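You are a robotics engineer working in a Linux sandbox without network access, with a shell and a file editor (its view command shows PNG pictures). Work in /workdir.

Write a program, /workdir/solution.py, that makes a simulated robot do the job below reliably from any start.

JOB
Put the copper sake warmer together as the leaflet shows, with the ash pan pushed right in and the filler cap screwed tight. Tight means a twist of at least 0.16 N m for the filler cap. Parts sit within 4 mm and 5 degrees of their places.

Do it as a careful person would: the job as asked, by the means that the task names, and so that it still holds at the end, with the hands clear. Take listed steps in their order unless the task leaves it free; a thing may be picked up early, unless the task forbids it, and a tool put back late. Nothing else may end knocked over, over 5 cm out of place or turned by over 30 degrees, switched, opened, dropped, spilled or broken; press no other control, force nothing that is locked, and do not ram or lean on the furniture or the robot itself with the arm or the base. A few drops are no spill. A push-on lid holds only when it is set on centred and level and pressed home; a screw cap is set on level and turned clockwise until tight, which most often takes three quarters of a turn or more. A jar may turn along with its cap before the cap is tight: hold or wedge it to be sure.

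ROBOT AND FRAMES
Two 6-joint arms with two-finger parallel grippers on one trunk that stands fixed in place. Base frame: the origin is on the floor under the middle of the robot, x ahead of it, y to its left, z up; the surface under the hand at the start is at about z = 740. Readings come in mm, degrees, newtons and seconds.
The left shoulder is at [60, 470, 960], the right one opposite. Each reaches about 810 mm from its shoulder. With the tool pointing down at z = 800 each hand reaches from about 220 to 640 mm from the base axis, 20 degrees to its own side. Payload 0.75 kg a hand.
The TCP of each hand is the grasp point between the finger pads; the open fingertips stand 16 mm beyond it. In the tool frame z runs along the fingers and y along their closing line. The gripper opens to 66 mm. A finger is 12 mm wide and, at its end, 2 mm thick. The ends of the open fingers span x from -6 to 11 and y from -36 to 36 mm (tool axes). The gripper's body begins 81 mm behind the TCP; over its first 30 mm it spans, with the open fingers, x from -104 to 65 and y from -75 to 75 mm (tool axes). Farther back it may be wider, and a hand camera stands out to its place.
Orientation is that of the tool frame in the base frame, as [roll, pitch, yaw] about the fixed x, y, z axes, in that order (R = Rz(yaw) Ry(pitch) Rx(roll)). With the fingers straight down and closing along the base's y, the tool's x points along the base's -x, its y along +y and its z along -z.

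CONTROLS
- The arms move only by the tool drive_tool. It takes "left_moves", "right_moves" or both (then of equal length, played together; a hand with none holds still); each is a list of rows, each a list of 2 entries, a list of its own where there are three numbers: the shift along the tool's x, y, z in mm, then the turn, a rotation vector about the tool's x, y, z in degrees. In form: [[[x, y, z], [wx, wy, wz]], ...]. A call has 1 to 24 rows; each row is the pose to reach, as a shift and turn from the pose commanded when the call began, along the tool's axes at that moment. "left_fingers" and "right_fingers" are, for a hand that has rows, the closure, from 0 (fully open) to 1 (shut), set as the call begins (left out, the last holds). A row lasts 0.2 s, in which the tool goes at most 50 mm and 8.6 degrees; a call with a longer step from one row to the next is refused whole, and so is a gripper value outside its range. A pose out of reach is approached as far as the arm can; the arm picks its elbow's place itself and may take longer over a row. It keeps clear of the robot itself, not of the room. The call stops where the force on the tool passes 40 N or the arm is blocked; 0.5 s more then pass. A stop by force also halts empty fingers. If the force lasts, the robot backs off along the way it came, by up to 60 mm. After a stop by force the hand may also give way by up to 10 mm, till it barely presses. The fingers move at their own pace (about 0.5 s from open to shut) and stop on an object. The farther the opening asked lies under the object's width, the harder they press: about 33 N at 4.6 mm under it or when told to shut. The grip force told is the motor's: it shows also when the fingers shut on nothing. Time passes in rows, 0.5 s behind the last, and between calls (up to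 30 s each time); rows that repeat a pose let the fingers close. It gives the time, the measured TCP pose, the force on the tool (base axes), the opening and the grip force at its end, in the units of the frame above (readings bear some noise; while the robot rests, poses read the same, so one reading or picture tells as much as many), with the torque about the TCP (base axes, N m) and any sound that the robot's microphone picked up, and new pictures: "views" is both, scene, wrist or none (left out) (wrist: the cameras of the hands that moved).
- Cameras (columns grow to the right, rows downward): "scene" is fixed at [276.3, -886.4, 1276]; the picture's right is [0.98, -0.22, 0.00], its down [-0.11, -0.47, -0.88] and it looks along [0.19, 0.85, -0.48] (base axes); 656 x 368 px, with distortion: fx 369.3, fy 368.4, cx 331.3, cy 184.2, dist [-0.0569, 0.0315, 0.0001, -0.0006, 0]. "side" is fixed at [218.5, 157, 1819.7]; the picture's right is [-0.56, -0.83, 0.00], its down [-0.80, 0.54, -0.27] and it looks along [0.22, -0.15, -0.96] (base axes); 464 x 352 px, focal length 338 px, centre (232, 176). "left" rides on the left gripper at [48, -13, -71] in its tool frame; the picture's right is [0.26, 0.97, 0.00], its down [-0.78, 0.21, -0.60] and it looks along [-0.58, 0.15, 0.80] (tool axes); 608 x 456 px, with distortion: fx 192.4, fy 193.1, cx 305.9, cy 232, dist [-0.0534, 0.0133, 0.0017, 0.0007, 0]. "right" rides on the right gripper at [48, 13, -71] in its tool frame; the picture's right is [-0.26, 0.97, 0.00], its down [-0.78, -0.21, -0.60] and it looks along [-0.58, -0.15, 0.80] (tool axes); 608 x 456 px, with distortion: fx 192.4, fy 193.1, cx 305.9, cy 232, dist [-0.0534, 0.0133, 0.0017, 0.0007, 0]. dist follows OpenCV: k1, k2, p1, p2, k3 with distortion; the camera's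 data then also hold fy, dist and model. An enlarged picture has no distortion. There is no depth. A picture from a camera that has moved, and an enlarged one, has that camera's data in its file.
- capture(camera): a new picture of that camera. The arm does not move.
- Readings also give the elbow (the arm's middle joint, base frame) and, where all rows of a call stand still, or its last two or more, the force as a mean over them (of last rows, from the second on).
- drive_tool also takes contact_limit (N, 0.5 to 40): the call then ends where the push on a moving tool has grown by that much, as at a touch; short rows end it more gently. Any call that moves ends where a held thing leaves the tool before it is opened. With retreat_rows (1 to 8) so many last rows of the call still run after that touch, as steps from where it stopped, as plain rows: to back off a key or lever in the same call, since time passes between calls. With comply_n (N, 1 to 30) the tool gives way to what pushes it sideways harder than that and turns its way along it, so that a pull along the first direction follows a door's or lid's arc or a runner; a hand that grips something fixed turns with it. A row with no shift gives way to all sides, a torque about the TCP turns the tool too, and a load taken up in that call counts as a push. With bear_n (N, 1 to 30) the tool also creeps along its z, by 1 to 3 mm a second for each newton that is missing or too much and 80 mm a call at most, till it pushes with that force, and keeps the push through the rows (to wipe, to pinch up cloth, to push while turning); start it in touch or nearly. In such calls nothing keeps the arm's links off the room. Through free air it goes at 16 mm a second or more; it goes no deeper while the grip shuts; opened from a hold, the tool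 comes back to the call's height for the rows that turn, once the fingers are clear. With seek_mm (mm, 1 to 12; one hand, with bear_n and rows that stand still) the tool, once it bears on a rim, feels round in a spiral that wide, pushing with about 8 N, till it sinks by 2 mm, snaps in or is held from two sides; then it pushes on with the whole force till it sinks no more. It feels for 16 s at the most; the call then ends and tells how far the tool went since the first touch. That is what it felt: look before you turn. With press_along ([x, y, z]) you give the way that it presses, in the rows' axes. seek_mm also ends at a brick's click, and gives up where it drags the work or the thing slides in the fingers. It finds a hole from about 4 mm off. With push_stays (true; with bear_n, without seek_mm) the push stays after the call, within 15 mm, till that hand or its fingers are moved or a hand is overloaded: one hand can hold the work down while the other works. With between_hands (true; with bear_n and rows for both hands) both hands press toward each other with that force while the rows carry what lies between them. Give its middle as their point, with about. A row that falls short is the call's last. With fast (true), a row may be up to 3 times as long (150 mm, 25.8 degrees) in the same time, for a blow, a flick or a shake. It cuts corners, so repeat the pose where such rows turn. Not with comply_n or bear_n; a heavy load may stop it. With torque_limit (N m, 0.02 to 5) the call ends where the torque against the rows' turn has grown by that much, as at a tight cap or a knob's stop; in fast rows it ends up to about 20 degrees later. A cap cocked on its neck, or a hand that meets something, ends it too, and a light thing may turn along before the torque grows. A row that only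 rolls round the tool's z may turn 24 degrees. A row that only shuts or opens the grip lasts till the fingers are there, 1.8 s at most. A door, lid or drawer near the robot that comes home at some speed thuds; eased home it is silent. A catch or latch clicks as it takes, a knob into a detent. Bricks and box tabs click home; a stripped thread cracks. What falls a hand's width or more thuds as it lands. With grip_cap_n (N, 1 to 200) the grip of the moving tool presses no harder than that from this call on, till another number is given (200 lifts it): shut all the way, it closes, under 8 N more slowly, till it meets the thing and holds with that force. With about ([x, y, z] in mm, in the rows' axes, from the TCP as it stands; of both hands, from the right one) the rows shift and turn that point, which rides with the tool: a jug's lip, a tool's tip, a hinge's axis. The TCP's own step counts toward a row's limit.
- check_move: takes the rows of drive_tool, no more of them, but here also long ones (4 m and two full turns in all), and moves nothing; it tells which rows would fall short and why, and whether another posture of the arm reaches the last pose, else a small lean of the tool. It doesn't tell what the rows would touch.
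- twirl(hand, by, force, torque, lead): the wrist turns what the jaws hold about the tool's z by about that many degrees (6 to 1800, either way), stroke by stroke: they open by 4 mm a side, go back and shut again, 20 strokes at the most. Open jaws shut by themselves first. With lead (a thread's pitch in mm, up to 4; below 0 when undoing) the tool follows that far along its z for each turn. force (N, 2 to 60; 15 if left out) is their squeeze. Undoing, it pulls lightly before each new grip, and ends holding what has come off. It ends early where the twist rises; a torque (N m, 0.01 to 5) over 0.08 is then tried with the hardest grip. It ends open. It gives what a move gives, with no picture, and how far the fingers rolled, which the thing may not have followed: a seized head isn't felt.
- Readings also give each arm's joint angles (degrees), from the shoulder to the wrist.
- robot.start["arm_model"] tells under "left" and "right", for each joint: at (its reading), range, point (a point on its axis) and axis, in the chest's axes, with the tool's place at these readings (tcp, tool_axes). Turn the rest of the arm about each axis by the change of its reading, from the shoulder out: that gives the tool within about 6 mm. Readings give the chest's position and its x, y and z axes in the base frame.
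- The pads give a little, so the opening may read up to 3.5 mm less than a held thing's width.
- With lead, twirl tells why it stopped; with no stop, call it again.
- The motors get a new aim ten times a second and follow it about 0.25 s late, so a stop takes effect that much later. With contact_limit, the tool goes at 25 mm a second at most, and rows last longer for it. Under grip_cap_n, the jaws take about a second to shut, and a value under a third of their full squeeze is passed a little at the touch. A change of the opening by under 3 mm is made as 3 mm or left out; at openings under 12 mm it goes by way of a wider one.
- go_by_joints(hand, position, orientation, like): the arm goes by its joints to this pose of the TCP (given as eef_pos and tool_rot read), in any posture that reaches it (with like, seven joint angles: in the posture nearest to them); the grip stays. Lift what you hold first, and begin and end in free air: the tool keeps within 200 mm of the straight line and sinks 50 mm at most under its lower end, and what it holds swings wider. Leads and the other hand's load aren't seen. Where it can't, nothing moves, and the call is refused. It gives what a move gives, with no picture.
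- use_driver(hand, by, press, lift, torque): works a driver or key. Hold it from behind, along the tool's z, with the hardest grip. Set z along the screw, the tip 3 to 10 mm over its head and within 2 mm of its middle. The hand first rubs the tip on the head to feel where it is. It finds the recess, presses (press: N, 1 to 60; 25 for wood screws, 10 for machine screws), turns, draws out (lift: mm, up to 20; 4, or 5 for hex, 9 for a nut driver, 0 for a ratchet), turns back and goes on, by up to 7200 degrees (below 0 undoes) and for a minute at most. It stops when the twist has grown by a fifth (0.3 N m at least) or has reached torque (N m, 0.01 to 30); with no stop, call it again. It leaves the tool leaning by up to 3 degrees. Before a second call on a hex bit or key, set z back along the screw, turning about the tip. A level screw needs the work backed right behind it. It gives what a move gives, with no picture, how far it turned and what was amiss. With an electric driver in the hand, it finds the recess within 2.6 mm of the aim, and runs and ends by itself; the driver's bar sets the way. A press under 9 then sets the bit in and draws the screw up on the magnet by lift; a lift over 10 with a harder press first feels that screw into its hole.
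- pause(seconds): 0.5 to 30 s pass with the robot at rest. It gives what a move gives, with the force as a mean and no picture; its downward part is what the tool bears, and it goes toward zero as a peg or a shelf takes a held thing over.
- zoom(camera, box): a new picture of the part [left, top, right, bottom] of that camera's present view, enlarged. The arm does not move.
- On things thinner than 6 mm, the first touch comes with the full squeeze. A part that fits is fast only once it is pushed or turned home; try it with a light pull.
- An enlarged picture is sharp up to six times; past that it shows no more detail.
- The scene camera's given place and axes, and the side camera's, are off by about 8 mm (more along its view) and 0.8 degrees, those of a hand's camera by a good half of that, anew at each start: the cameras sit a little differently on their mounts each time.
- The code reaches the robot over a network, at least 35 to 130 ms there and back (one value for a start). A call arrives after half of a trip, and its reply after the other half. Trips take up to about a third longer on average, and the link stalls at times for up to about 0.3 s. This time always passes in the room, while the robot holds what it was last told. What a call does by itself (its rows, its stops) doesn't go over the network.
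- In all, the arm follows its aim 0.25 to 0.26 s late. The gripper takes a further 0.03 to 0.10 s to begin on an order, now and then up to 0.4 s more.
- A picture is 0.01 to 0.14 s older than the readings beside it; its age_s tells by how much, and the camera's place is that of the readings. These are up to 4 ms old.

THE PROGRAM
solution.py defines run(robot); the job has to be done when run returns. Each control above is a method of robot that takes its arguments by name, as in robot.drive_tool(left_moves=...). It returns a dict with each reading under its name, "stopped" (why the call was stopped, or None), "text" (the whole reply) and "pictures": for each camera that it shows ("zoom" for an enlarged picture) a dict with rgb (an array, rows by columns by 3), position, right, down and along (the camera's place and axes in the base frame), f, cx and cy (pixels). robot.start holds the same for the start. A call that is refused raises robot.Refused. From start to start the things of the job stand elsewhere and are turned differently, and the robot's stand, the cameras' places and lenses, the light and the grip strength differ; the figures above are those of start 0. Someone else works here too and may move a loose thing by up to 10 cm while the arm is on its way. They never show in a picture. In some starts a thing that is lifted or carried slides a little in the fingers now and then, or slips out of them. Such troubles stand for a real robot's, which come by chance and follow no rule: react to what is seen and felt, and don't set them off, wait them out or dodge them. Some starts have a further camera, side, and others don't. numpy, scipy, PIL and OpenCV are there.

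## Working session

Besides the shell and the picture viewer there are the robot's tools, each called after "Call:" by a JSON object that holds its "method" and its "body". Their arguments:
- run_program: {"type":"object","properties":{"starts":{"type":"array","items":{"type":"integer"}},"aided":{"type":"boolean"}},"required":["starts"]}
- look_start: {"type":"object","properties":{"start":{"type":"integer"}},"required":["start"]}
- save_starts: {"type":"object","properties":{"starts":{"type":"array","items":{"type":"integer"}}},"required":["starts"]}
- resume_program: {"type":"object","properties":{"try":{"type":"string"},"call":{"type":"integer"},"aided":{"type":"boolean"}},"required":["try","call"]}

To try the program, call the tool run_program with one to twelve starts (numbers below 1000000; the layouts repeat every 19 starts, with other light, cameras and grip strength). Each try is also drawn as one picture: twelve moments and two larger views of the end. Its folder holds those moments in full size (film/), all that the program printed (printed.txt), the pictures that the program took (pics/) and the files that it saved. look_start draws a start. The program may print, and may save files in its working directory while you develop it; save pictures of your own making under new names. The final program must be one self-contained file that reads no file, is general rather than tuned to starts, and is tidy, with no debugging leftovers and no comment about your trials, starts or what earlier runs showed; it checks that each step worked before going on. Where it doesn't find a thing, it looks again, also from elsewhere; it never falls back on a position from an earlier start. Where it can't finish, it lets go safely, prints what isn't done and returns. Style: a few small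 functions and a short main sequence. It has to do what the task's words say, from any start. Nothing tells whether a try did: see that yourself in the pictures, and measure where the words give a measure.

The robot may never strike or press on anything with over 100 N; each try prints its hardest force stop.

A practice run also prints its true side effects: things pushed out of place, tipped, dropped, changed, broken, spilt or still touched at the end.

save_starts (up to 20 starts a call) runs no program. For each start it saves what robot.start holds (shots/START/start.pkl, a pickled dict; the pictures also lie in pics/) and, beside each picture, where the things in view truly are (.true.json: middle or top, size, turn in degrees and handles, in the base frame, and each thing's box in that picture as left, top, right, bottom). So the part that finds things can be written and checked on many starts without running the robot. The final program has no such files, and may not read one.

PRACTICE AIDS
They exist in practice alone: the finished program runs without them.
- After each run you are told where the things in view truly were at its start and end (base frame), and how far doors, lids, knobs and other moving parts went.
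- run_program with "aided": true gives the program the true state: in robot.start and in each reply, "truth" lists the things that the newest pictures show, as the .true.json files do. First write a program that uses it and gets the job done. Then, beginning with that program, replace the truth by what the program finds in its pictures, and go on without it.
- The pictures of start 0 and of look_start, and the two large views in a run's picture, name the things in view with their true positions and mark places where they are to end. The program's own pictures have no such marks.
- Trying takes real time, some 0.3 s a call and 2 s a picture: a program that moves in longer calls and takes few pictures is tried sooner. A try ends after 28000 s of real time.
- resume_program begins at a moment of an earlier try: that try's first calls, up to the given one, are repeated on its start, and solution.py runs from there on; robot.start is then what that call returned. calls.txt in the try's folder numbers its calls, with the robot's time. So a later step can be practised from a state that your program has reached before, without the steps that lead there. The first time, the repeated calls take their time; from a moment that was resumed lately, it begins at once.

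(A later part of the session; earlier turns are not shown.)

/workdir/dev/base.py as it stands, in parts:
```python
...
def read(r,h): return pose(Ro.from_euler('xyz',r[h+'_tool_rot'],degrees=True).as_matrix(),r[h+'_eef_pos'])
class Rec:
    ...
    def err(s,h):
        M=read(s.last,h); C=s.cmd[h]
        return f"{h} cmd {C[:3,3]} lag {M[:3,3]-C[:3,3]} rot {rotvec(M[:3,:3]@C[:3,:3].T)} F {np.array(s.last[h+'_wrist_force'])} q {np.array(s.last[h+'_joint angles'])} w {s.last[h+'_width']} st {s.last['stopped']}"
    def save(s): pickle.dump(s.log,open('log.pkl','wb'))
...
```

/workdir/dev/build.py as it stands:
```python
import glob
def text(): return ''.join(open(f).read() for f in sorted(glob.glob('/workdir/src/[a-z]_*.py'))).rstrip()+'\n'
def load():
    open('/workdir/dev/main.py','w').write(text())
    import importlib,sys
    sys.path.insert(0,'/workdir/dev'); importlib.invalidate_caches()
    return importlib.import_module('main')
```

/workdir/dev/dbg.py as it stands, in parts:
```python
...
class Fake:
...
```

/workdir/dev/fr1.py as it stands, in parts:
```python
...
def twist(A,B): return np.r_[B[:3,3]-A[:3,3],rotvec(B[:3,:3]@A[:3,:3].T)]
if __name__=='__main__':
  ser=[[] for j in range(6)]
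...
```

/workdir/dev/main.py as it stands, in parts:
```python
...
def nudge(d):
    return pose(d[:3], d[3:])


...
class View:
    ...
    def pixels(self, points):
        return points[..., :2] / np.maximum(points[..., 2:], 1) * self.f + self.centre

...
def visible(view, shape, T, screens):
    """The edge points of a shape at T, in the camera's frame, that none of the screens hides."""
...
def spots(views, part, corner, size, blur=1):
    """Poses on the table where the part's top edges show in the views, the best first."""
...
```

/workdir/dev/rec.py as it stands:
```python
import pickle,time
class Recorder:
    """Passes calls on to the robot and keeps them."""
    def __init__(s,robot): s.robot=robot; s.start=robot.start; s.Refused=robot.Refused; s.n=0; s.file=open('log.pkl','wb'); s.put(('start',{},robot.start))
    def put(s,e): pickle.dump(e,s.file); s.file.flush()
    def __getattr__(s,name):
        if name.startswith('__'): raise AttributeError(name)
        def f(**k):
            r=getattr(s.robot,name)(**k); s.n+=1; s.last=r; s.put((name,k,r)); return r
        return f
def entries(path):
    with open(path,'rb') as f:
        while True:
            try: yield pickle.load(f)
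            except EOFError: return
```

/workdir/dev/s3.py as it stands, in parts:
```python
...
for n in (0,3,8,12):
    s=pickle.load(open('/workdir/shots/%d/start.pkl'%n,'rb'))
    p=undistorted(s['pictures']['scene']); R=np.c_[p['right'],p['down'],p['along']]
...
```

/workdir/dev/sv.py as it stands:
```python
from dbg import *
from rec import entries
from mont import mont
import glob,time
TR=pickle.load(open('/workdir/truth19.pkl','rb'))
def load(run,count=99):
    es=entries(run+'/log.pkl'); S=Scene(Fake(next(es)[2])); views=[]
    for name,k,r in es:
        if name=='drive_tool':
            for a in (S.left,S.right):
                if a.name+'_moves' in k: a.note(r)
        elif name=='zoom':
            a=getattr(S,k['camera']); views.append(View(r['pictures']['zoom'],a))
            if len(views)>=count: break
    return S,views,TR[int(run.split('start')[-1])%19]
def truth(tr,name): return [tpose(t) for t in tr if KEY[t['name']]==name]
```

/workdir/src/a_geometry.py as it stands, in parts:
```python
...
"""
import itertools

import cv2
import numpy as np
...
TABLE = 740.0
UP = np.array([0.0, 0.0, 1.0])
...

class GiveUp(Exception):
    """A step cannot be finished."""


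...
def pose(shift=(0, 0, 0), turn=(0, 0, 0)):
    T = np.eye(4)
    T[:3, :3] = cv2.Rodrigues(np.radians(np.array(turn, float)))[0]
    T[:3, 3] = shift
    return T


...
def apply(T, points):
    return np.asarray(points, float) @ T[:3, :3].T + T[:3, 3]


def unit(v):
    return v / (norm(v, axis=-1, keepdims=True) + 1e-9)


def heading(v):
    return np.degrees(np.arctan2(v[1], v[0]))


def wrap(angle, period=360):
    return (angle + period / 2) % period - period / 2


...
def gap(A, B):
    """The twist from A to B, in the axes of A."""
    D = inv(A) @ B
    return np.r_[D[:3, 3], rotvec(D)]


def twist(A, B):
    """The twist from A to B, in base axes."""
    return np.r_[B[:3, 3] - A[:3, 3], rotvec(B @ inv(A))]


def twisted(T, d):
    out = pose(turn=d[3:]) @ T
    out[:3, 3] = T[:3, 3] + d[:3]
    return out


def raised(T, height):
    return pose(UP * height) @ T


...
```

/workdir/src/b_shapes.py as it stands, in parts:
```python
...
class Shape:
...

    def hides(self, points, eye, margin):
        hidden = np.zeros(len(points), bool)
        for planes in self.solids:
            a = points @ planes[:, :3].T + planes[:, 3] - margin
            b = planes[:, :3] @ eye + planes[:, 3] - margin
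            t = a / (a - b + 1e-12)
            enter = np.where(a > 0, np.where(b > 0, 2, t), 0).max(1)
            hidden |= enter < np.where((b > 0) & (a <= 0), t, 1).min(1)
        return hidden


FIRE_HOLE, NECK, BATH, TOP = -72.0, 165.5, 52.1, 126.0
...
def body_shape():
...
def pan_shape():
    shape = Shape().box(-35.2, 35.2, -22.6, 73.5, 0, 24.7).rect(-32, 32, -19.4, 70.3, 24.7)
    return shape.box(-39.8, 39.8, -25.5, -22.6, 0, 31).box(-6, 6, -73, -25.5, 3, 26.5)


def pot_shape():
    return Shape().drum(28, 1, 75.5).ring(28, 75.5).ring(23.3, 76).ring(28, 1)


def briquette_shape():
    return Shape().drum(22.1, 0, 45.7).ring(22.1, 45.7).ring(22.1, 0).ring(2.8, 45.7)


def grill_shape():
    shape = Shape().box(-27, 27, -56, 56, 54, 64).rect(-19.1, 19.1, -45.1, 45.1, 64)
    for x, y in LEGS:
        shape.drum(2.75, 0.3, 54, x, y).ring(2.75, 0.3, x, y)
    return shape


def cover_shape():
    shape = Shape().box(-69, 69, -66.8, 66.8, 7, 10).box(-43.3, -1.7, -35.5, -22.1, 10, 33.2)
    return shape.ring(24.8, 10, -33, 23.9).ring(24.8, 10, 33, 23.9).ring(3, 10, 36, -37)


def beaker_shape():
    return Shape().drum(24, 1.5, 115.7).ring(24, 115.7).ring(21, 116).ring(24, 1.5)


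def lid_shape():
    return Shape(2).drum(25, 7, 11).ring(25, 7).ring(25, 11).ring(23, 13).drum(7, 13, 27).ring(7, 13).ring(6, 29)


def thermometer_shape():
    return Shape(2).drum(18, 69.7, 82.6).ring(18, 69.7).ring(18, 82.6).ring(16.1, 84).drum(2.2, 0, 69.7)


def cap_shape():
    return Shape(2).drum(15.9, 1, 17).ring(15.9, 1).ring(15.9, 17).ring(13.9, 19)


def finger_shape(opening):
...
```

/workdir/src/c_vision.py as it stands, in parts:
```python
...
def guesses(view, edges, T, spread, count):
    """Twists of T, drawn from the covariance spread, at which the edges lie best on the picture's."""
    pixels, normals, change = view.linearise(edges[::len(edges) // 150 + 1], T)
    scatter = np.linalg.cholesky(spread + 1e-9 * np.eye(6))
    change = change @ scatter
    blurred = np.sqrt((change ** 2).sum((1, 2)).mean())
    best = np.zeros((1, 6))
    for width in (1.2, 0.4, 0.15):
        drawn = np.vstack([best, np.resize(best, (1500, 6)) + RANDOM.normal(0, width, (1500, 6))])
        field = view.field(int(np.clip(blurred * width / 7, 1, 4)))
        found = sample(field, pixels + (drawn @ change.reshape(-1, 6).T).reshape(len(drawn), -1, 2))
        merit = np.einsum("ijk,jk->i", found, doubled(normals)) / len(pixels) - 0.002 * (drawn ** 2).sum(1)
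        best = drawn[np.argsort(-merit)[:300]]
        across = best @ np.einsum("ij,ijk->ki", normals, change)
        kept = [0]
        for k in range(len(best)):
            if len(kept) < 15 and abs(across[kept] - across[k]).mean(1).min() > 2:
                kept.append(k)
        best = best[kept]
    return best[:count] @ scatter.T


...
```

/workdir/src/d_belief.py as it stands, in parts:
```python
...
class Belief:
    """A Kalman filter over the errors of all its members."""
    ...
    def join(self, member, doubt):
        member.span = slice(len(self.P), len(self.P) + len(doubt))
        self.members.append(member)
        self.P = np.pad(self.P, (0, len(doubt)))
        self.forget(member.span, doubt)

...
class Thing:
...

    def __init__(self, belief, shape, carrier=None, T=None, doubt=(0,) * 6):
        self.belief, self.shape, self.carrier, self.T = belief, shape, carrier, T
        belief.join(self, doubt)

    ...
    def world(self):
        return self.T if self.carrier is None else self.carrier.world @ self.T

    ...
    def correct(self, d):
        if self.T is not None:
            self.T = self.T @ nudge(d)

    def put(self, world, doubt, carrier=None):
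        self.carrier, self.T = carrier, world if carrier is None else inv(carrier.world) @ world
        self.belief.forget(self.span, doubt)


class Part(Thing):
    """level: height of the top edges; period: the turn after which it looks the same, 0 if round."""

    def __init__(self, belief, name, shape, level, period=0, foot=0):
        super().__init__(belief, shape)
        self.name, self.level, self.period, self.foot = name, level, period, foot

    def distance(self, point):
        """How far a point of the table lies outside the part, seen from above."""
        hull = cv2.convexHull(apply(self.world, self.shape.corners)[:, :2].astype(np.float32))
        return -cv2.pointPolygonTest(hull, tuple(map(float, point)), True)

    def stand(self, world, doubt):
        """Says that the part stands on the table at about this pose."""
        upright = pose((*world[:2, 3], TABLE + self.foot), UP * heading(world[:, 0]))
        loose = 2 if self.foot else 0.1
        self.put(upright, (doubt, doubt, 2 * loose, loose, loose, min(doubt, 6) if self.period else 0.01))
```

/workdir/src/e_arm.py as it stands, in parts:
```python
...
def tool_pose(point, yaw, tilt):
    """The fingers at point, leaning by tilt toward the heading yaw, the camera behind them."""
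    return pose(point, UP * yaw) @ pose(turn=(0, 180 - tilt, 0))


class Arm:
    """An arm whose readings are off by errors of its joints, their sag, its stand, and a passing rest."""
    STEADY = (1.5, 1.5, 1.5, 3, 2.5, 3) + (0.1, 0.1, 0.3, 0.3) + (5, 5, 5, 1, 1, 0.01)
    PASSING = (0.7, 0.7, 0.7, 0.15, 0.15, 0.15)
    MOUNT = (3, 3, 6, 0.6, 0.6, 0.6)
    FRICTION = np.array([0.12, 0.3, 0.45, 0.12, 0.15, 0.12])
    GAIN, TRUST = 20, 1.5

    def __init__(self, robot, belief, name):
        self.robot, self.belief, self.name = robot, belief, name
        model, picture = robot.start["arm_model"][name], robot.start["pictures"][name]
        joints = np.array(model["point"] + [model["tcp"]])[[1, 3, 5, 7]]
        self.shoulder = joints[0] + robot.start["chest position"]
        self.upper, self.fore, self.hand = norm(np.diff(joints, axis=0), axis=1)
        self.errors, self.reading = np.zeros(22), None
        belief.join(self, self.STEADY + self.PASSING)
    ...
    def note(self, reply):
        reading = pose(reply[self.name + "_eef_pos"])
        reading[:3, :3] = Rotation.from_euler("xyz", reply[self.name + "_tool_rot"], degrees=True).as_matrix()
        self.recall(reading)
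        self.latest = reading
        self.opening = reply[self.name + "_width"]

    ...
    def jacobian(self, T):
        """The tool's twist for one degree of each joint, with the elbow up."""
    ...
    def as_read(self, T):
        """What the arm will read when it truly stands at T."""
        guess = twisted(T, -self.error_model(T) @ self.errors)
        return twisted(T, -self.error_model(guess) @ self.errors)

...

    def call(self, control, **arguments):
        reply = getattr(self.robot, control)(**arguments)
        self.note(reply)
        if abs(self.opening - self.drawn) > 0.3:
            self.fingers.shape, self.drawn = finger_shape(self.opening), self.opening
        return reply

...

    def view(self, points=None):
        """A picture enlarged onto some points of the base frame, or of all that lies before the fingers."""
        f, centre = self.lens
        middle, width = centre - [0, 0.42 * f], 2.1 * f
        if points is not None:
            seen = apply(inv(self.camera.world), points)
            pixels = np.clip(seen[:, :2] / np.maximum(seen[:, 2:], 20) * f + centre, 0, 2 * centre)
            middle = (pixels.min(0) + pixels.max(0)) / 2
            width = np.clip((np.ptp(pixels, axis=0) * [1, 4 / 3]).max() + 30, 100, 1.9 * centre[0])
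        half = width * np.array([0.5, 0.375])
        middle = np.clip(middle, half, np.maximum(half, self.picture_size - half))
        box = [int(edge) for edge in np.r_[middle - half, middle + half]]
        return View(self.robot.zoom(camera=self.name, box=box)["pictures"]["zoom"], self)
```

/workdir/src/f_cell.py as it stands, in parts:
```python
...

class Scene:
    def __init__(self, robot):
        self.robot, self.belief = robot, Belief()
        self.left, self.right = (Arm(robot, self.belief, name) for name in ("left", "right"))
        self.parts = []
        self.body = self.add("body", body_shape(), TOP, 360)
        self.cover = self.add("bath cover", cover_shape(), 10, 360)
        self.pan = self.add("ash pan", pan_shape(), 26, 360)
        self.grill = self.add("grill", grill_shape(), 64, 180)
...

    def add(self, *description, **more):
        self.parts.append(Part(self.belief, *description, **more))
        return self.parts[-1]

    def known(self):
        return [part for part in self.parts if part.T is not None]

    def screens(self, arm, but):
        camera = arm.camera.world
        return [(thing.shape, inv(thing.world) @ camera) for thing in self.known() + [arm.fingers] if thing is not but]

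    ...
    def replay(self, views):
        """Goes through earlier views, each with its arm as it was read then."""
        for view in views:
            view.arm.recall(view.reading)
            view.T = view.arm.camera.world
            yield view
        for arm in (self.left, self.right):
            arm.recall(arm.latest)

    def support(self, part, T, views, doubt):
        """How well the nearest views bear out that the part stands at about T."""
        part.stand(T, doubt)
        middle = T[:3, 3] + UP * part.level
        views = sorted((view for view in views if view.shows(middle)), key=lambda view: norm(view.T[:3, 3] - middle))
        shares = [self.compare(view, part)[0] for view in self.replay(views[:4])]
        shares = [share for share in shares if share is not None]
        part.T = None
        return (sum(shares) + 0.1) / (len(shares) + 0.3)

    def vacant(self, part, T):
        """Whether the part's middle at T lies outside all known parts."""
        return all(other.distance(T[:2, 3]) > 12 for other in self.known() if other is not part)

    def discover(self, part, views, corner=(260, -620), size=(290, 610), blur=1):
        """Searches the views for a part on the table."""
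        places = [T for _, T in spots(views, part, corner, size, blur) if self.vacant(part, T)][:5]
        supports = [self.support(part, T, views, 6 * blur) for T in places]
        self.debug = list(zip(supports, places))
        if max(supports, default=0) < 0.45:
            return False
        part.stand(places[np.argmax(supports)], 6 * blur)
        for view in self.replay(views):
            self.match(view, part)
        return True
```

View /workdir/pics/a.png

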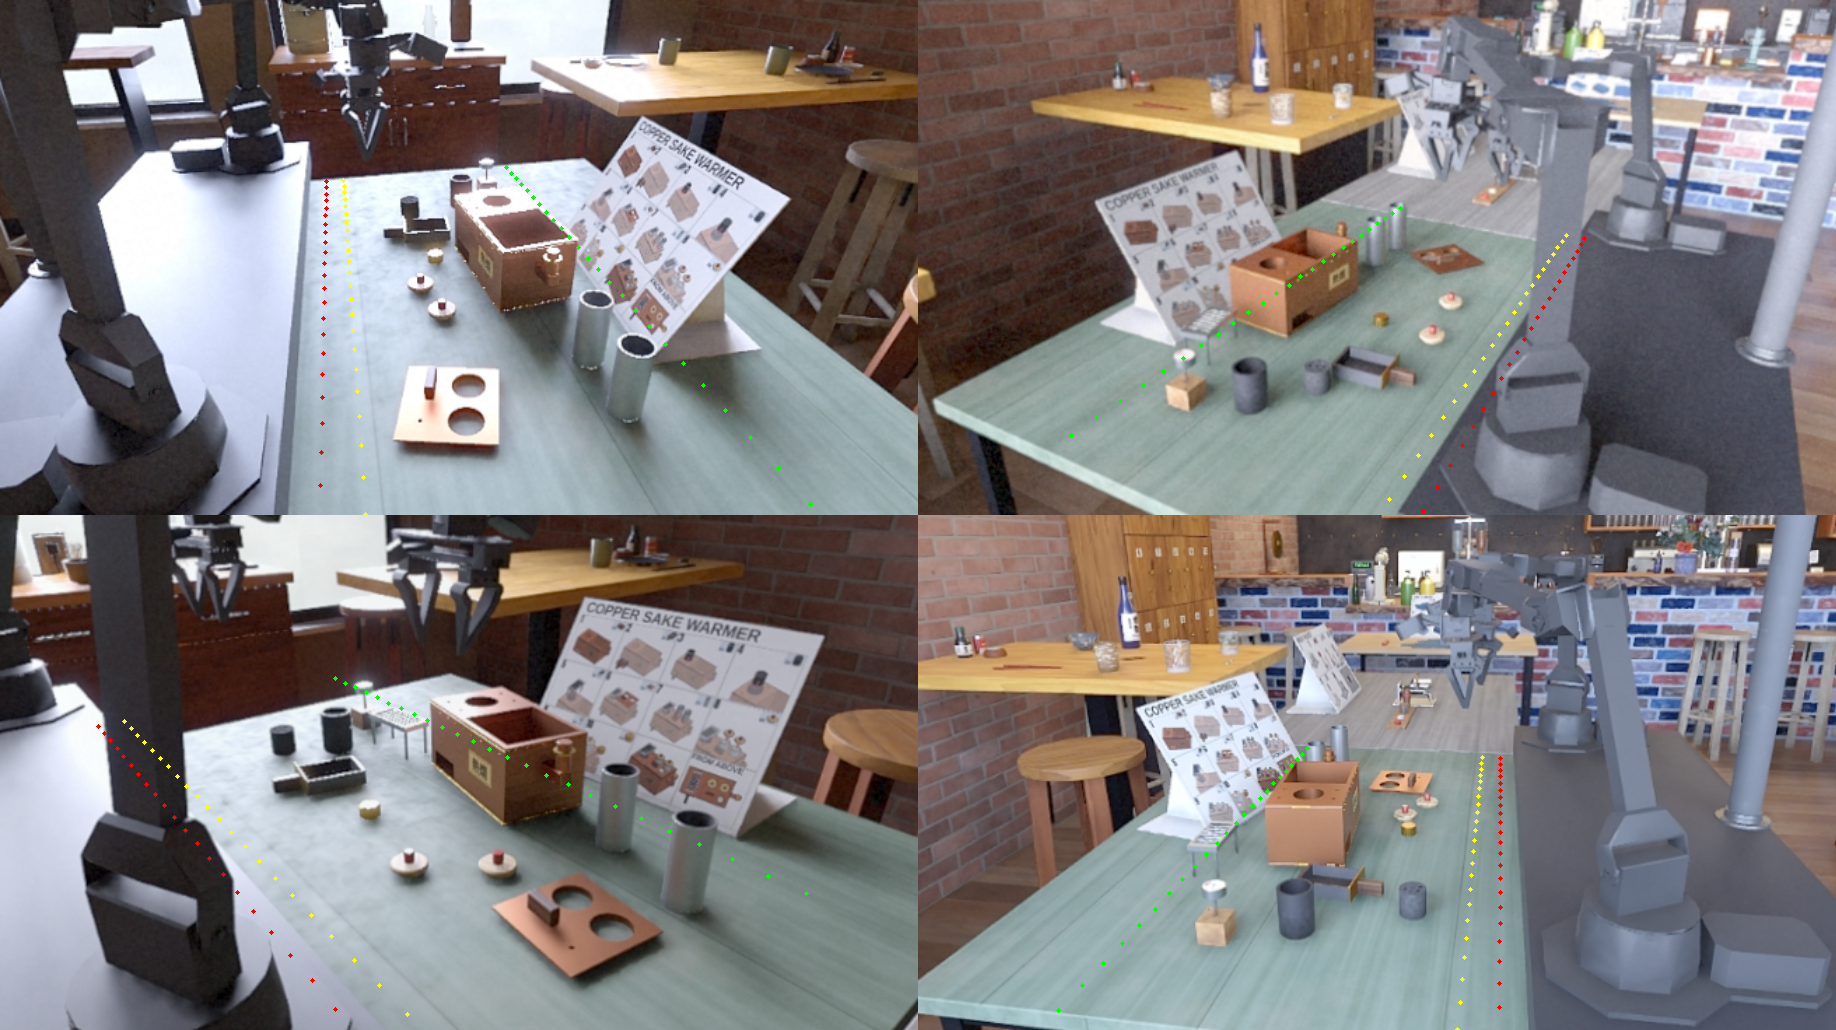

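```bash
cd /workdir; python3 - <<'E'
s=open('src/a_geometry.py').read()
s=s.replace('import itertools\n','import itertools\nfrom collections import namedtuple\n')
s=s.rstrip()+'''


def outside(points, point):
    """How far a point lies outside the convex outline of some points, seen from above."""
    hull = cv2.convexHull(points[:, :2].astype(np.float32))
    return -cv2.pointPolygonTest(hull, (float(point[0]), float(point[1])), True)


def best(scored):
    """The pair of a score and a choice with the highest score."""
    return max(scored, key=lambda pair: pair[0], default=(-np.inf, None))


'''
s=s.replace('''class GiveUp(Exception):
    """A step cannot be finished."""
''','''class Setback(Exception):
    """Something did not go as it should."""
''')
open('src/a_geometry.py','w').write(s)

s=open('src/b_shapes.py').read()
s=s.replace('''    def hides(self''','''    def distance(self, points):
        return np.min([(points @ planes[:, :3].T + planes[:, 3]).max(1) for planes in self.solids], 0)

    def hides(self''')
s=s.rstrip()+'''


def hand_points(opening):
    """Points on the outside of the fingers, the gripper's body and the camera."""
    fingers = [(2 + x * (5 + 0.27 * back), side * (opening / 2 + y * (1 + 0.4 * back)), 16 - back)
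               for back, x, y, side in itertools.product(range(0, 70, 11), (-1, 1), (0, 1), (-1, 1))]
    return np.array([*fingers, *itertools.product((-28, 0, 28), range(-75, 76, 25), [-81]),
                     *itertools.product((45, 68), (-25, 0, 25), (-68, -95)),
                     *itertools.product((-104, -65), (-30, 0, 30), [-100])])


'''
open('src/b_shapes.py','w').write(s)

s=open('src/c_vision.py').read()
s=s.replace('best = np.zeros((1, 6))','leaders = np.zeros((1, 6))').replace('np.vstack([best, np.resize(best,','np.vstack([leaders, np.resize(leaders,').replace('best = drawn[','leaders = drawn[').replace('across = best @','across = leaders @').replace('range(len(best))','range(len(leaders))').replace('best = best[kept]','leaders = leaders[kept]').replace('return best[:count]','return leaders[:count]')
open('src/c_vision.py','w').write(s)

s=open('src/d_belief.py').read()
i=s.index('class Part(Thing)')
s=s[:i]+'''class Part(Thing):
    """level: height of the top edges; period: the turn after which it looks the same, 0 if round."""

    def __init__(self, belief, name, shape, level, holds, period=0, foot=0):
        super().__init__(belief, shape)
        self.name, self.level, self.holds, self.period, self.foot = name, level, holds, period, foot
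        self.turns = [pose(turn=UP * yaw) for yaw in range(0, 360, period or 15)]
        self.radius = norm(shape.corners[:, :2], axis=1).max()

    @property
    def corners(self):
        return apply(self.world, self.shape.corners)

    def stand(self, world, doubt):
        """Says that the part stands on the table at about this pose."""
        upright = pose((*world[:2, 3], TABLE + self.foot), UP * heading(world[:, 0]))
        loose = 2 if self.foot else 0.1
        self.put(upright, (doubt, doubt, 2 * loose, loose, loose, min(doubt, 6) if self.period else 0.01))


'''
open('src/d_belief.py','w').write(s)

s=open('src/e_arm.py').read()
s=s.replace('''    GAIN, TRUST = 20, 1.5
''','''    GIVE = np.degrees(np.degrees(0.001 / np.array([43, 265, 227, 78, 37, 10])))
    GAIN, TRUST = 20, 1.5
''')
i=s.index('    def call(self'); j=s.index('    def view(self')
s=s[:i]+'''    def within_reach(self, T):
        """The pose, drawn toward the shoulder as far as need be."""
        inward = pose(2 * unit((self.shoulder - T[:3, 3]) * [1, 1, 0]))
        while self.slack(T) < 0 and norm((T[:3, 3] - self.shoulder)[:2]) > 400:
            T = inward @ T
        return T

    def call(self, control, **arguments):
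        reply = getattr(self.robot, control)(**arguments)
        self.note(reply)
        if abs(self.opening - self.drawn) > 0.3:
            self.fingers.shape, self.drawn = finger_shape(self.opening), self.opening
        return reply

    def send(self, poses, **options):
        rows = []
        for before, T in zip([self.command] + poses, poses):
            way = twist(before, T)
            steps = int(max(norm(way[:3]) / 48, norm(way[3:]) / 8.3)) + 1
            rows += [gap(self.command, twisted(before, way * (k + 1) / steps)) for k in range(steps)]
        self.command = poses[-1]
        return self.call("drive_tool", **{self.name + "_moves": np.reshape(rows, (-1, 2, 3)).tolist()}, **options)

    def move(self, goal, speed=130, force=None, **options):
        """Goes straight to a true pose. Each joint's aim leads it by its friction, and by the force to exert."""
        start, way = self.reading, twist(self.reading, self.as_read(goal))
        length = max(norm(way[:3]), 5.5 * norm(way[3:]))
        if length > 3.5 * speed:
            self.move(twisted(self.world, twist(self.world, goal) / 2), speed, force, **options)
            return self.move(goal, speed, force, **options)
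        share = np.linspace(0, 1, int(length / speed * 5 + 3))
        path = [twisted(start, way * s) for s in share - 0.5 * np.sin(2 * np.pi * share) / (2 * np.pi)]
        lead, aims, turned = solve(self.jacobian(start), twist(start, self.command)), [], 0
        for before, T in zip(path, path[1:]):
            J = self.jacobian(T)
            step, friction = solve(J, twist(before, T)), self.FRICTION + [0, 0.056 * abs(J[2, 1]), 0, 0, 0, 0]
            lead, turned = np.clip(lead + self.GAIN * step, -friction, friction), turned + step
            aims.append(twisted(T, J @ (lead if force is None else lead + self.GIVE * (force @ J[:3]))))
        reply = self.send(aims + aims[-1:], **options)
        if force is None or reply["stopped"]:
            J = self.jacobian(self.reading)
            seen = solve(J, twist(self.reading, self.command))
            trust = 1 if reply["stopped"] else np.minimum(1, abs(turned) / self.TRUST)
            self.command = twisted(self.reading, J @ (seen + trust * (lead - seen)))
        return reply

    def travel(self, goal, height):
        """Goes to a pose by way of the given height."""
        for T in (self.world, goal):
            if T[2, 3] < height - 15:
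                self.move(self.within_reach(raised(T, height - T[2, 3])))
        self.move(self.within_reach(goal))

    def grip(self, opening):
        self.send([self.command] * 4, **{self.name + "_fingers": float(np.clip(1 - opening / 66, 0, 1))})

'''+s[j:]
open('src/e_arm.py','w').write(s)

s=open('src/f_cell.py').read()
i=s.index('class Scene'); j=s.index('    def add(self')
s=s[:i]+'''Hold = namedtuple("Hold", "point heading width opening")


class Scene:
    def __init__(self, robot):
        self.robot, self.belief, self.parts = robot, Belief(), []
        self.arms = self.left, self.right = [Arm(robot, self.belief, name) for name in ("left", "right")]
        walls = [Hold((-113, 6, 113), 90, 26, 46), Hold((121, -15, 110), 90, 8.6, 30)]
        walls += [Hold((x, -66, 110), way, 8, 30) for x, way in ((2, 180), (40, 180), (20, 0), (60, 0))]
        self.body = self.add("body", body_shape(), TOP, walls, 360)
        self.cover = self.add("bath cover", cover_shape(), 10, [Hold((-15, -28.8, 21), 180, 13.4, 34)], 360)
        self.pan = self.add("ash pan", pan_shape(), 26, [Hold((0, -38, 13), 90, 12, 32)], 360)
        self.grill = self.add("grill", grill_shape(), 64, [Hold((0, 0, 59), 90, 54, 66), Hold((0, 0, 59), 0, 32.4, 39)], 180)
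        self.pot = self.add("fire pot", pot_shape(), 76, [Hold((0, 0, 70), 0, 56, 66)])
        self.beakers = [self.add("beaker", beaker_shape(), 116, [Hold((0, 0, 103), 0, 48, 62)]) for _ in range(2)]
        self.lids = [self.add("beaker lid", lid_shape(), 12, [Hold((0, 0, 23), 0, 14, 34)]) for _ in range(2)]
        self.briquette = self.add("briquette", briquette_shape(), 46, [Hold((0, 0, 42), 0, 44, 60)])
        self.thermometer = self.add("thermometer", thermometer_shape(), 83, [Hold((0, 0, 80), 0, 36, 50)], foot=3.5)
        self.cap = self.add("filler cap", cap_shape(), 18, [Hold((0, 0, 11), 0, 32, 50)])

'''+s[j:]
s=s.replace('''        for arm in (self.left, self.right):
            arm.recall''','''        for arm in self.arms:
            arm.recall''')
s=s.replace('''all(other.distance(T[:2, 3]) > 12 for other in self.known() if other is not part)''','''all(outside(other.corners, T[:2, 3]) > 12 for other in self.known() if other is not part)''')
open('src/f_cell.py','w').write(s)
E
cat > src/g_hands.py <<'E'
# ---------------------------------------------------------------- handling

PINCH = np.array([2.2, 0, 11])
TILTS = range(0, 51, 5)


def grasp_pose(hold, tilt):
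    return tool_pose(hold.point, hold.heading, tilt) @ pose(-PINCH)


def comfort(scene, arm, T, opening, part, lift):
    """How well the hand can stand at T, and lift above it; minus infinity out of reach or against something."""
    slack = min(arm.slack(T), arm.slack(raised(T, lift)))
    askew = abs(wrap(heading(T[:3, 1]) - 90 - heading(T[:3, 3] - arm.shoulder)))
    if slack < 0 or askew > 100:
        return -np.inf
    points = apply(T, hand_points(opening))
    room = np.min([points[:, 2] - TABLE] + [other.shape.distance(apply(inv(other.world), points))
                                            for other in scene.known() if other is not part], 0)
    tilt = np.degrees(np.arccos(-T[2, 2].clip(-1, 1)))
    strain = np.exp(-room.clip(0) / 5).sum() + 4 * np.exp(-slack / 20) + askew / 60 + abs(tilt - 15) / 30
    return -strain if room.min() > 0 else -np.inf


E
cat > src/h_body.py <<'E'
# ---------------------------------------------------------------- drawing the body within reach

def workplace(T):
    """The nearest pose of the body at which both arms reach all its openings."""
    return pose((np.clip(T[0, 3], 455, 470), np.clip(T[1, 3], -5, 25), TABLE), UP * np.clip(heading(T[:, 0]), -103, -93))


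def remoteness(T):
    ends = [(-125, 0, 0), (125, 0, 0)]
    return norm(apply(T, ends) - apply(workplace(T), ends), axis=1).mean()


def slid(T, point, shift):
    """Where the body comes to when one of its points is pulled straight by shift."""
    for _ in range(5):
        lever = T[:3, :3] @ point * [1, 1, 0]
        turn = np.degrees(np.cross(lever, shift / 5) / (135 ** 2 + lever @ lever))
        T = pose(T[:3, 3] + lever + shift / 5, turn) @ pose(-T[:3, 3] - lever) @ T
    return T


def pulls(scene):
    """Ways to take the body by a wall and pull it, each with its merit."""
    body = scene.body
    for arm, hold, share, aside in itertools.product(scene.arms, body.holds, (1.1, 1, 0.7, 0.4), (-30, 0, 30)):
        shift = share * (apply(workplace(body.world), hold.point) - apply(body.world, hold.point)) + [0, aside, 0]
        end = slid(body.world, hold.point, shift)
        ease, grasp = best((sum(comfort(scene, arm, T @ G, hold.opening, body, 35) for T in (body.world, end)), G)
                           for G in (grasp_pose(hold, tilt) for tilt in TILTS[:-1]))
        yield 3 * ease - remoteness(end), (arm, hold, grasp, shift)


E
cat > dev/d1.py <<'E'
from sv import *
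def true_scene(n):
    S=Scene(Fake(pickle.load(open('/workdir/shots/%d/start.pkl'%n,'rb'))))
    for p in S.parts:
        k=[q for q in S.parts if q.name==p.name].index(p); p.stand(truth(TR[n],p.name)[k],1)
    return S
if __name__=='__main__':
  for n in range(19):
    S=true_scene(n); b=S.body; out='%2d (%d,%d,%d) r%d:'%(n,*b.T[:2,3],heading(b.T[:,0]),remoteness(b.T)); t=time.time()
    for k in range(6):
        if remoteness(b.T)<12: break
        m,(arm,hold,G,shift)=best(pulls(S))
        if G is None or m==-np.inf: out+=' NONE'; break
        b.T=slid(b.T,hold.point,shift)
        out+=' | %s h%d t%d (%d,%d)->(%d,%d,%d) r%d'%(arm.name[0],b.holds.index(hold),round(np.degrees(np.arccos(-G[2,2]))),*shift[:2],*b.T[:2,3],heading(b.T[:,0]),remoteness(b.T))
    print(out,'%.0fs'%(time.time()-t))
E
cd dev; python3 d1.py
```

```text
 0 (565,-46,-84) r104: | r h2 t30 (-105,87)->(459,23,-98) r0 0s
 1 (620,-47,-67) r158: | r h1 t35 (-225,43)->(490,-16,-113) r25 | l h0 t25 (-44,50)->(469,25,-101) r0 1s
 2 (564,-27,-94) r97: | r h2 t30 (-104,54)->(459,18,-101) r0 0s
 3 (658,82,-95) r196: | l h0 t40 (-188,-57)->(545,40,-55) r82 | r h1 t40 (-168,-60)->(452,-7,-92) r3 1s
 4 (587,-56,-96) r128: | r h2 t30 (-129,56)->(457,-7,-102) r2 0s
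 5 (610,70,-67) r147: | l h5 t45 (-189,-22)->(453,21,-93) r1 0s
 6 (582,-9,-92) r113: | r h2 t40 (-124,36)->(458,20,-97) r0 0s
 7 (626,51,-86) r158: | l h4 t45 (-174,-20)->(453,24,-92) r2 0s
 8 (653,-135,-102) r225: | r h2 t35 (-202,143)->(447,-6,-115) r27 | l h0 t15 (-14,40)->(443,28,-108) r12 | r h3 t15 (14,-42)->(455,-3,-100) r0 2s
 9 (569,-12,-89) r99: | r h2 t35 (-109,43)->(459,22,-96) r0 0s
10 (622,90,-77) r166: | l h5 t45 (-188,-53)->(456,15,-96) r0 0s
11 (603,-59,-88) r143: | r h2 t35 (-146,96)->(455,19,-102) r0 0s
12 (569,-9,-85) r99: | r h3 t30 (-115,45)->(464,14,-102) r0 0s
13 (604,89,-99) r148: | l h5 t45 (-134,-94)->(469,-3,-98) r0 0s
14 (621,-53,-77) r159: | r h2 t45 (-153,96)->(469,21,-95) r0 0s
15 (583,-21,-97) r114: | r h2 t35 (-124,48)->(457,20,-102) r0 0s
16 (593,-68,-71) r141: | r h2 t35 (-127,118)->(469,23,-94) r0 0s
17 (607,-62,-78) r149: | r h2 t45 (-139,104)->(469,19,-97) r0 0s
18 (588,-26,-82) r120: | r h2 t45 (-119,64)->(469,23,-94) r0 0s
```

```bash
cd /workdir; python3 - <<'E'
s=open('src/d_belief.py').read()
s=s.replace('''    def __init__(self, belief, shape, carrier=None, T=None, doubt=(0,) * 6):
        self.belief, self.shape, self.carrier, self.T = belief, shape, carrier, T''','''    def __init__(self, belief, shape, carrier=None, T=pose(), doubt=(0,) * 6):
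        self.belief, self.shape, self.carrier, self.T = belief, shape, carrier, T''')
s=s.replace('''        if self.T is not None:
            self.T = self.T @ nudge(d)''','''        self.T = self.T @ nudge(d)''')
s=s.replace('''        self.radius = norm(shape.corners[:, :2], axis=1).max()
''','''        self.radius, self.height = norm(shape.corners[:, :2], axis=1).max(), shape.corners[:, 2].max()
        self.found = False
''')
s=s.replace('''    def stand(self, world, doubt):''','''    def loosen(self, doubt):
        """Allows for a small move: on the table a slide, elsewhere also a lean."""
        free = 0.02 if self.carrier is None else 1
        spread = doubt * np.array([1, 1, free, free, free, bool(self.period) * min(1, 60 / self.radius)])
        self.belief.P[self.span, self.span] += np.diag(spread ** 2)

    def stand(self, world, doubt):''')
open('src/d_belief.py','w').write(s)

s=open('src/f_cell.py').read()
s=s.replace('if part.T is not None]','if part.found]')
s=s.replace('''        part.T = None
''','')
s=s.replace('''for other in self.known() if other is not part)

    def discover''','''for other in self.known() if other.carrier is None)

    def discover''')
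i=s.index('    def discover')
s=s[:i]+'''    def discover(self, part, views):
        """Searches the views for a part on the table."""
        part.found, blur = False, 2 if part is self.body else 1
        places = [spot for spot in spots(views, part, (200, -640), (320, 640), blur) if self.vacant(spot[1])]
        support, T = best((merit / 2 + self.support(part, T, views, 6 * blur), T) for merit, T in places[:6])
        if support > 0.65:
            part.found = True
            part.stand(T, 6 * blur)
            for view in self.replay(views):
                self.match(view, part)
        return part.found

    def tour(self, arm, stations):
        """Pictures from several stations, each matched with the things that are known."""
        views, side = [], np.sign(arm.shoulder[1])
        for x, y, z, yaw, tilt in stations:
            arm.travel(tool_pose((x, y * side, z), yaw * side, tilt), SAFE)
            views.append(arm.view())
            for thing in [arm.fingers] + self.known():
                self.match(views[-1], thing, 0.6)
        return views

    def survey(self):
        """Finds the body, learns the arms' errors from it, and finds the other parts."""
        views = []
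        for arm in self.arms:
            self.clear_for(arm)
            for station in STATIONS:
                views += self.tour(arm, [station])
                if not self.body.found:
                    self.discover(self.body, views[-1:])
        for view in self.replay(views):
            self.match(view, self.body, 0.6)
        for part in self.parts:
            if not (part.found or self.discover(part, views)):
                self.search(part)

    def search(self, part):
        """Looks all over the table for a part."""
        part.found, views = False, []
        for arm in sorted(self.arms, key=lambda arm: norm(arm.shoulder - part.world[:3, 3])):
            self.clear_for(arm)
            views += self.tour(arm, [(x - 20, y + 40, z, yaw + 10, tilt + 5) for x, y, z, yaw, tilt in STATIONS])
            if self.discover(part, views):
                return
        raise Setback(f"the {part.name} is not to be found")

    def clear_for(self, worker):
        """Takes every arm but the worker out of the way."""
        for arm in self.arms:
            rest = tool_pose((300, arm.shoulder[1], 1050), 0, 0)
            if arm is not worker and norm(twist(arm.world, rest)[:3]) > 80:
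                arm.travel(rest, SAFE)

    def look(self, arm, things, points, doubt=1.0):
        """Corrects the belief by a close picture of some things, all of which have to be there."""
        view = arm.view(points)
        self.match(view, arm.fingers)
        for thing in things:
            for widen in (doubt, 5):
                thing.loosen(widen)
                if self.match(view, thing):
                    break
            else:
                raise Missing(thing)


'''
s=s.replace('def vacant(self, part, T):\n        """Whether the part\'s middle at T lies outside all known parts."""','def vacant(self, T):')
s=s.replace('''Hold = namedtuple("Hold", "point heading width opening")
''','''Hold = namedtuple("Hold", "point heading width opening")
SAFE = 980
STATIONS = ((430, 40, 1050, -10, 35), (370, 40, 1000, -35, 0), (520, 140, 1020, 15, 20),
            (400, 240, 1020, -45, 25), (550, 330, 1000, -10, 20), (370, 330, 1000, 10, 5))


class Missing(Setback):
    def __init__(self, part):
        super().__init__(f"the {part.name} is not where it was")
        self.part = part
''')
open('src/f_cell.py','w').write(s)
E
cat >> src/g_hands.py <<'E'
def choose_grasp(scene, arm, part, goal, turns, depth):
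    """The grasp that suits both where the part stands and the goal, at which it may be turned by any of turns."""
    def options():
        for hold, tilt in itertools.product(part.holds, TILTS):
            G = grasp_pose(hold, tilt)
            here, grasp = best((comfort(scene, arm, part.world @ turn @ G, hold.opening, part, 45), turn @ G)
                               for turn in part.turns)
            there = max(comfort(scene, arm, goal @ turn @ G, hold.opening, part, depth + 20) for turn in turns)
            yield here + there, (hold, grasp)
    return best(options())


def astray(thing, T, way=UP):
    """How far the corners of a thing lie from their places at T, mainly across the way."""
    miss = apply(T, thing.shape.corners[:16]) - apply(thing.world, thing.shape.corners[:16])
    return norm(miss - 0.7 * np.outer(miss @ way, way), axis=1).max()


def bring(thing, T, within=np.inf, way=UP, tries=4, **options):
    """Moves what an arm carries to T, and corrects till the readings agree."""
    for _ in range(tries):
        reply = thing.carrier.move(T @ inv(thing.T), **options)
        if reply["stopped"] or astray(thing, T, way) < within:
            break
    return reply


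def around(point, reach):
    return point + reach * np.vstack([np.eye(3), -np.eye(3)])


def take(scene, arm, part, hold, grasp):
    """Closes the fingers on a part, looking at it on the way down."""
    scene.clear_for(arm)
    arm.grip(hold.opening)
    above = part.level - hold.point[2] if part is scene.body else part.height - hold.point[2]
    arm.travel(raised(part.world @ grasp, above + 50), SAFE)
    scene.look(arm, [part], np.vstack([part.corners, around(arm.world[:3, 3], 30)]), 2)
    bring(arm.fingers, raised(part.world @ grasp, above + 12))
    scene.look(arm, [part], around(apply(part.world @ grasp, PINCH), 45), 0.3)
    if astray(arm.fingers, raised(part.world @ grasp, above + 12)) > 2:
        bring(arm.fingers, raised(part.world @ grasp, above + 9), 2, tries=2)
    bring(arm.fingers, part.world @ grasp, 2, tries=3, speed=60)
    arm.grip(0)
    if not -6 < arm.opening - hold.width < 5:
        raise Setback(f"the fingers missed the {part.name}")


def let_go(arm, hold):
    arm.move(arm.world)
    arm.grip(hold.opening)
    arm.move(arm.within_reach(raised(arm.world, 45)), 80)


def carry(scene, arm, part, goal, turns, depth):
    """Takes a part and brings it over the goal. Gives the hold and the turn that suits best there."""
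    ease, (hold, grasp) = choose_grasp(scene, arm, part, goal, turns, depth)
    if ease == -np.inf:
        raise Setback(f"the {part.name} is out of reach")
    take(scene, arm, part, hold, grasp)
    part.put(part.world, (1.5, 1.5, 1.5, 2, 2, 0.01), arm)
    arm.move(arm.within_reach(raised(arm.world, 60)), 60)
    scene.look(arm, [part], part.corners)
    _, turn = best((comfort(scene, arm, goal @ turn @ inv(part.T), hold.opening, part, depth + 20), turn) for turn in turns)
    tallest = max(other.corners[:, 2].max() for other in scene.known() if other is not part)
    arm.travel(raised(goal @ turn @ inv(part.T), depth + 25), tallest + hold.point[2] + 30)
    return hold, turn


def set_aside(scene, part, user, lane):
    """Puts a part on a free spot outside the lane, within easy reach of the arm that is to use it."""
    others = [lane] + [other.corners for other in scene.known() if other is not part]
    free = [np.array([x, y, TABLE]) for x in range(240, 600, 20) for y in range(-560, 561, 20)
            if 270 < np.hypot(x - user.shoulder[0], y - user.shoulder[1]) < 520
            and min(outside(points, (x, y)) for points in others) > part.radius + 30]
    turns = [pose(turn=UP * yaw) for yaw in range(0, 360, 15)]
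    for spot in sorted(free, key=lambda spot: norm(spot - part.world[:3, 3]))[:40:4]:
        ease, arm = best((choose_grasp(scene, arm, part, pose(spot), turns, 0)[0], arm) for arm in scene.arms)
        if ease > -np.inf:
            break
    else:
        raise Setback(f"there is no room for the {part.name}")
    hold, turn = carry(scene, arm, part, pose(spot), turns, 0)
    scene.look(arm, [part], part.corners)
    bring(part, raised(pose(spot) @ turn, -1), speed=40)
    part.stand(part.world, 2)
    let_go(arm, hold)
    scene.look(arm, [part], around(spot, part.radius + 20))


E
cat >> src/h_body.py <<'E'
def draw_near(scene):
    """Clears the table before the body and pulls the body there, for its openings lie beyond the arms' reach."""
    body = scene.body
    for _ in range(6):
        if remoteness(body.world) < 12:
            return
        merit, (arm, hold, grasp, shift) = best(pulls(scene))
        if merit == -np.inf:
            break
        way = [slid(body.world, hold.point, shift * share) for share in (0, 0.25, 0.5, 0.75, 1)]
        lane = np.vstack([apply(T, body.shape.corners) for T in way + [workplace(body.world)]]
                         + [apply(workplace(body.world), [(-110, -230, 0), (-35, -230, 0)])])
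        for part in scene.parts[1:]:
            if part.carrier is None and min(outside(lane, corner) for corner in part.corners) < 12:
                set_aside(scene, part, scene.left if part in scene.left_parts else scene.right, lane)
        take(scene, arm, body, hold, grasp)
        drag = 7 * unit(shift)
        arm.move(arm.world, force=5 * UP)
        for T in way[2::2]:
            arm.move(T @ grasp, 50, force=drag + 5 * UP)
        body.stand(pose(arm.world[:3, 3] - (way[-1] @ grasp)[:3, 3]) @ way[-1], 10)
        let_go(arm, hold)
        arm.travel(tool_pose(apply(body.world, (0, -110, 260)), -30 * np.sign(arm.shoulder[1]), 15), SAFE)
        scene.look(arm, [body], body.corners)
    raise Setback("the body is out of reach")


E
python3 - <<'E'
s=open('/workdir/src/f_cell.py').read()
s=s.replace('''
    def add(self''','''        self.left_parts = self.pan, self.pot, self.briquette, self.grill, self.thermometer

    def add(self''')
open('/workdir/src/f_cell.py','w').write(s)
E
cat > dev/hooks.py <<'E'
"""Logging, overlays and checkpoints for practice runs."""
from dbg import *
import rec,os,traceback,copy,sys
LOG=open('trace.txt','w'); ST={'S':None,'R':None,'view':None,'drawn':[],'base':0}
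def say(*a):
    print('#%d'%(ST['R'].n+ST['base']),*a,file=LOG,flush=True)
def flush():
    v=ST['view']
    if v is not None and ST['drawn']:
        os.makedirs('ov',exist_ok=True)
        im=(255*(v.rgb[:,:,::-1]/255.)**.6).astype(np.uint8)
        for px,col in ST['drawn']:
            for u in px: cv2.circle(im,tuple((u*16).round().astype(int)),9,col,-1,cv2.LINE_AA,4)
        cv2.imwrite('ov/%03d.jpg'%v.n,im,[1,92])
    ST['view']=None; ST['drawn']=[]
_view=Arm.view
def view(s,points=None):
    flush(); v=_view(s,points); v.n=ST['R'].n+ST['base']; ST['view']=v; return v
Arm.view=view
_match=Scene.match; _compare=Scene.compare
def compare(s,v,t):
    r=_compare(s,v,t); ST['last']=r; return r
def match(s,v,t,*a,**k):
    before=inv(v.arm.camera.world)@t.world; ok=_match(s,v,t,*a,**k); sh=ST['last'][0]
    if v is ST['view'] and sh is not None:
        T=inv(v.arm.camera.world)@t.world; E=visible(v,t.shape,T,s.screens(v.arm,t))
        ST['drawn'].append((v.pixels(apply(T,E[:,:3])),(0,255,0) if ok else (0,0,255)))
        if not ST.get('quiet') and (t is not v.arm.fingers or sh<.55): say('  see',getattr(t,'name','fingers'),'%.2f n%d'%(sh,len(E)),gap(before,T).round(1) if ok else 'NO')
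    return ok
Scene.match=match; Scene.compare=compare
_tour=Scene.tour
def tour(s,*a):
    ST['quiet']=True; r=_tour(s,*a); ST['quiet']=False; return r
Scene.tour=tour
_move=Arm.move
def move(s,goal,*a,**k):
    n=ST['R'].n; w=s.world; r=_move(s,goal,*a,**k)
    if not ST.get('quiet'): say('  mv',s.name[0],twist(w,goal)[:3].round(0),'miss',twist(goal,s.world).round(1),'F',np.round(r[s.name+'_wrist_force']),'w%.1f'%s.opening,r['stopped'] or '',k.get('force','') if k.get('force') is not None else '')
    return r
Arm.move=move
_grip=Arm.grip
def grip(s,o,*a,**k):
    _grip(s,o,*a,**k); say('  grip',o,'->',s.opening)
Arm.grip=grip
def traced(name):
    f=getattr(M,name)
    def g(*a,**k):
        say(name,*[x.name for x in a if hasattr(x,'name')],*['tilt%.0f hd%.0f'%(np.degrees(np.arccos(-x[2,2])),heading(x[:3,1])-90) for x in a if name=='take' and isinstance(x,np.ndarray)]); return f(*a,**k)
    setattr(M,name,g)
for n in ('take','set_aside','carry','let_go','seat','draw_near','recover','slide_in','screw_on'):
    if hasattr(M,n): traced(n)
def save(S,tag):
    R=S.robot; S.robot=None
    for a in S.arms: a.robot=None
    pickle.dump((S,R.n+ST['base']),open('ck_%s.pkl'%tag,'wb')); S.robot=R
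    for a in S.arms: a.robot=R
    say('CHECKPOINT',tag)
def begin(robot,ck=None):
    R=ST['R']=rec.Recorder(robot)
    if ck is None: S=Scene(R)
    else:
        S,ST['base']=pickle.load(open(ck,'rb')); S.robot=R
        for a in S.arms: a.robot=R
        F=Scene(rec_fake())
        for p,q in zip(S.parts,F.parts):
            for k,v in vars(q).items():
                if k not in('belief','carrier','T','span','found') and not isinstance(v,(Thing,Arm)): setattr(p,k,v)
    ST['S']=S; return S
def rec_fake(): return Fake(pickle.load(open('/workdir/shots/0/start.pkl','rb')))
class guard:
    def __enter__(s): return s
    def __exit__(s,t,e,tb):
        flush()
        if t: say(''.join(traceback.format_exception(t,e,tb)[-4:])); print('FAILED',repr(e)[:200])
        return True
E
cat > solution.py <<'E'
import sys; sys.path.insert(0,'/workdir/dev')
from hooks import *
def run(robot):
    S=begin(robot)
    with guard():
        S.survey(); save(S,'survey')
        M.draw_near(S); save(S,'near')
E
cd dev; python3 -c "import dbg"; python3 d1.py 2>&1 | head -3
```

```text
 0 (565,-46,-84) r104: | r h2 t30 (-105,87)->(459,23,-98) r0 0s
 1 (620,-47,-67) r158: | r h1 t35 (-225,43)->(490,-16,-113) r25 | l h0 t25 (-44,50)->(469,25,-101) r0 0s
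 2 (564,-27,-94) r97: | r h2 t30 (-104,54)->(459,18,-101) r0 0s
```

Call:
{"method": "run_program", "body": {"starts": [4]}}

```text
start 4: the program ran to its end; ended at 223 s after 131 calls; force stops 0; side effects: none; picture: runs/014_start4/film.png
truly, at the start (base frame, mm): copper warmer body middle [585.0, -84.0, 809.0], turned -96.0 degrees; ash pan middle [399.0, 166.0, 755.0], turned -66.0 degrees; iron fire pot middle [551.0, 287.0, 778.0], turned -85.0 degrees; charcoal briquette middle [395.0, 285.0, 763.0], turned -81.0 degrees; snack grill middle [715.0, 158.0, 772.0], turned 28.0 degrees; bath cover middle [446.0, -384.0, 757.0], turned -60.0 degrees; tin beaker middle [628.0, -295.0, 798.0], turned -101.0 degrees; beaker lid middle [399.0, -130.0, 754.0], turned -91.0 degrees; tin beaker middle [604.0, -397.0, 798.0], turned -63.0 degrees; beaker lid middle [434.0, -221.0, 754.0], turned -117.0 degrees; sake thermometer middle [629.0, 354.0, 786.0], turned -90.0 degrees; filler cap middle [406.0, -72.0, 749.0], turned -90.0 degrees
truly, at the end (base frame, mm): copper warmer body middle [510.0, 26.0, 809.0], turned -119.0 degrees; ash pan middle [269.0, 257.0, 755.0], turned -135.0 degrees; iron fire pot middle [551.0, 287.0, 778.0], turned -85.0 degrees; charcoal briquette middle [395.0, 285.0, 763.0], turned -81.0 degrees; snack grill middle [715.0, 158.0, 772.0], turned 28.0 degrees; bath cover middle [446.0, -384.0, 757.0], turned -60.0 degrees; tin beaker middle [628.0, -295.0, 798.0], turned -101.0 degrees; beaker lid middle [326.0, -155.0, 754.0], turned -91.0 degrees; tin beaker middle [604.0, -397.0, 798.0], turned -63.0 degrees; beaker lid middle [411.0, -236.0, 754.0], turned -116.0 degrees; sake thermometer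 middle [629.0, 354.0, 786.0], turned -90.0 degrees; filler cap middle [288.0, -72.0, 749.0], turned -75.0 degrees
FAILED Missing('the body is not where it was')
```

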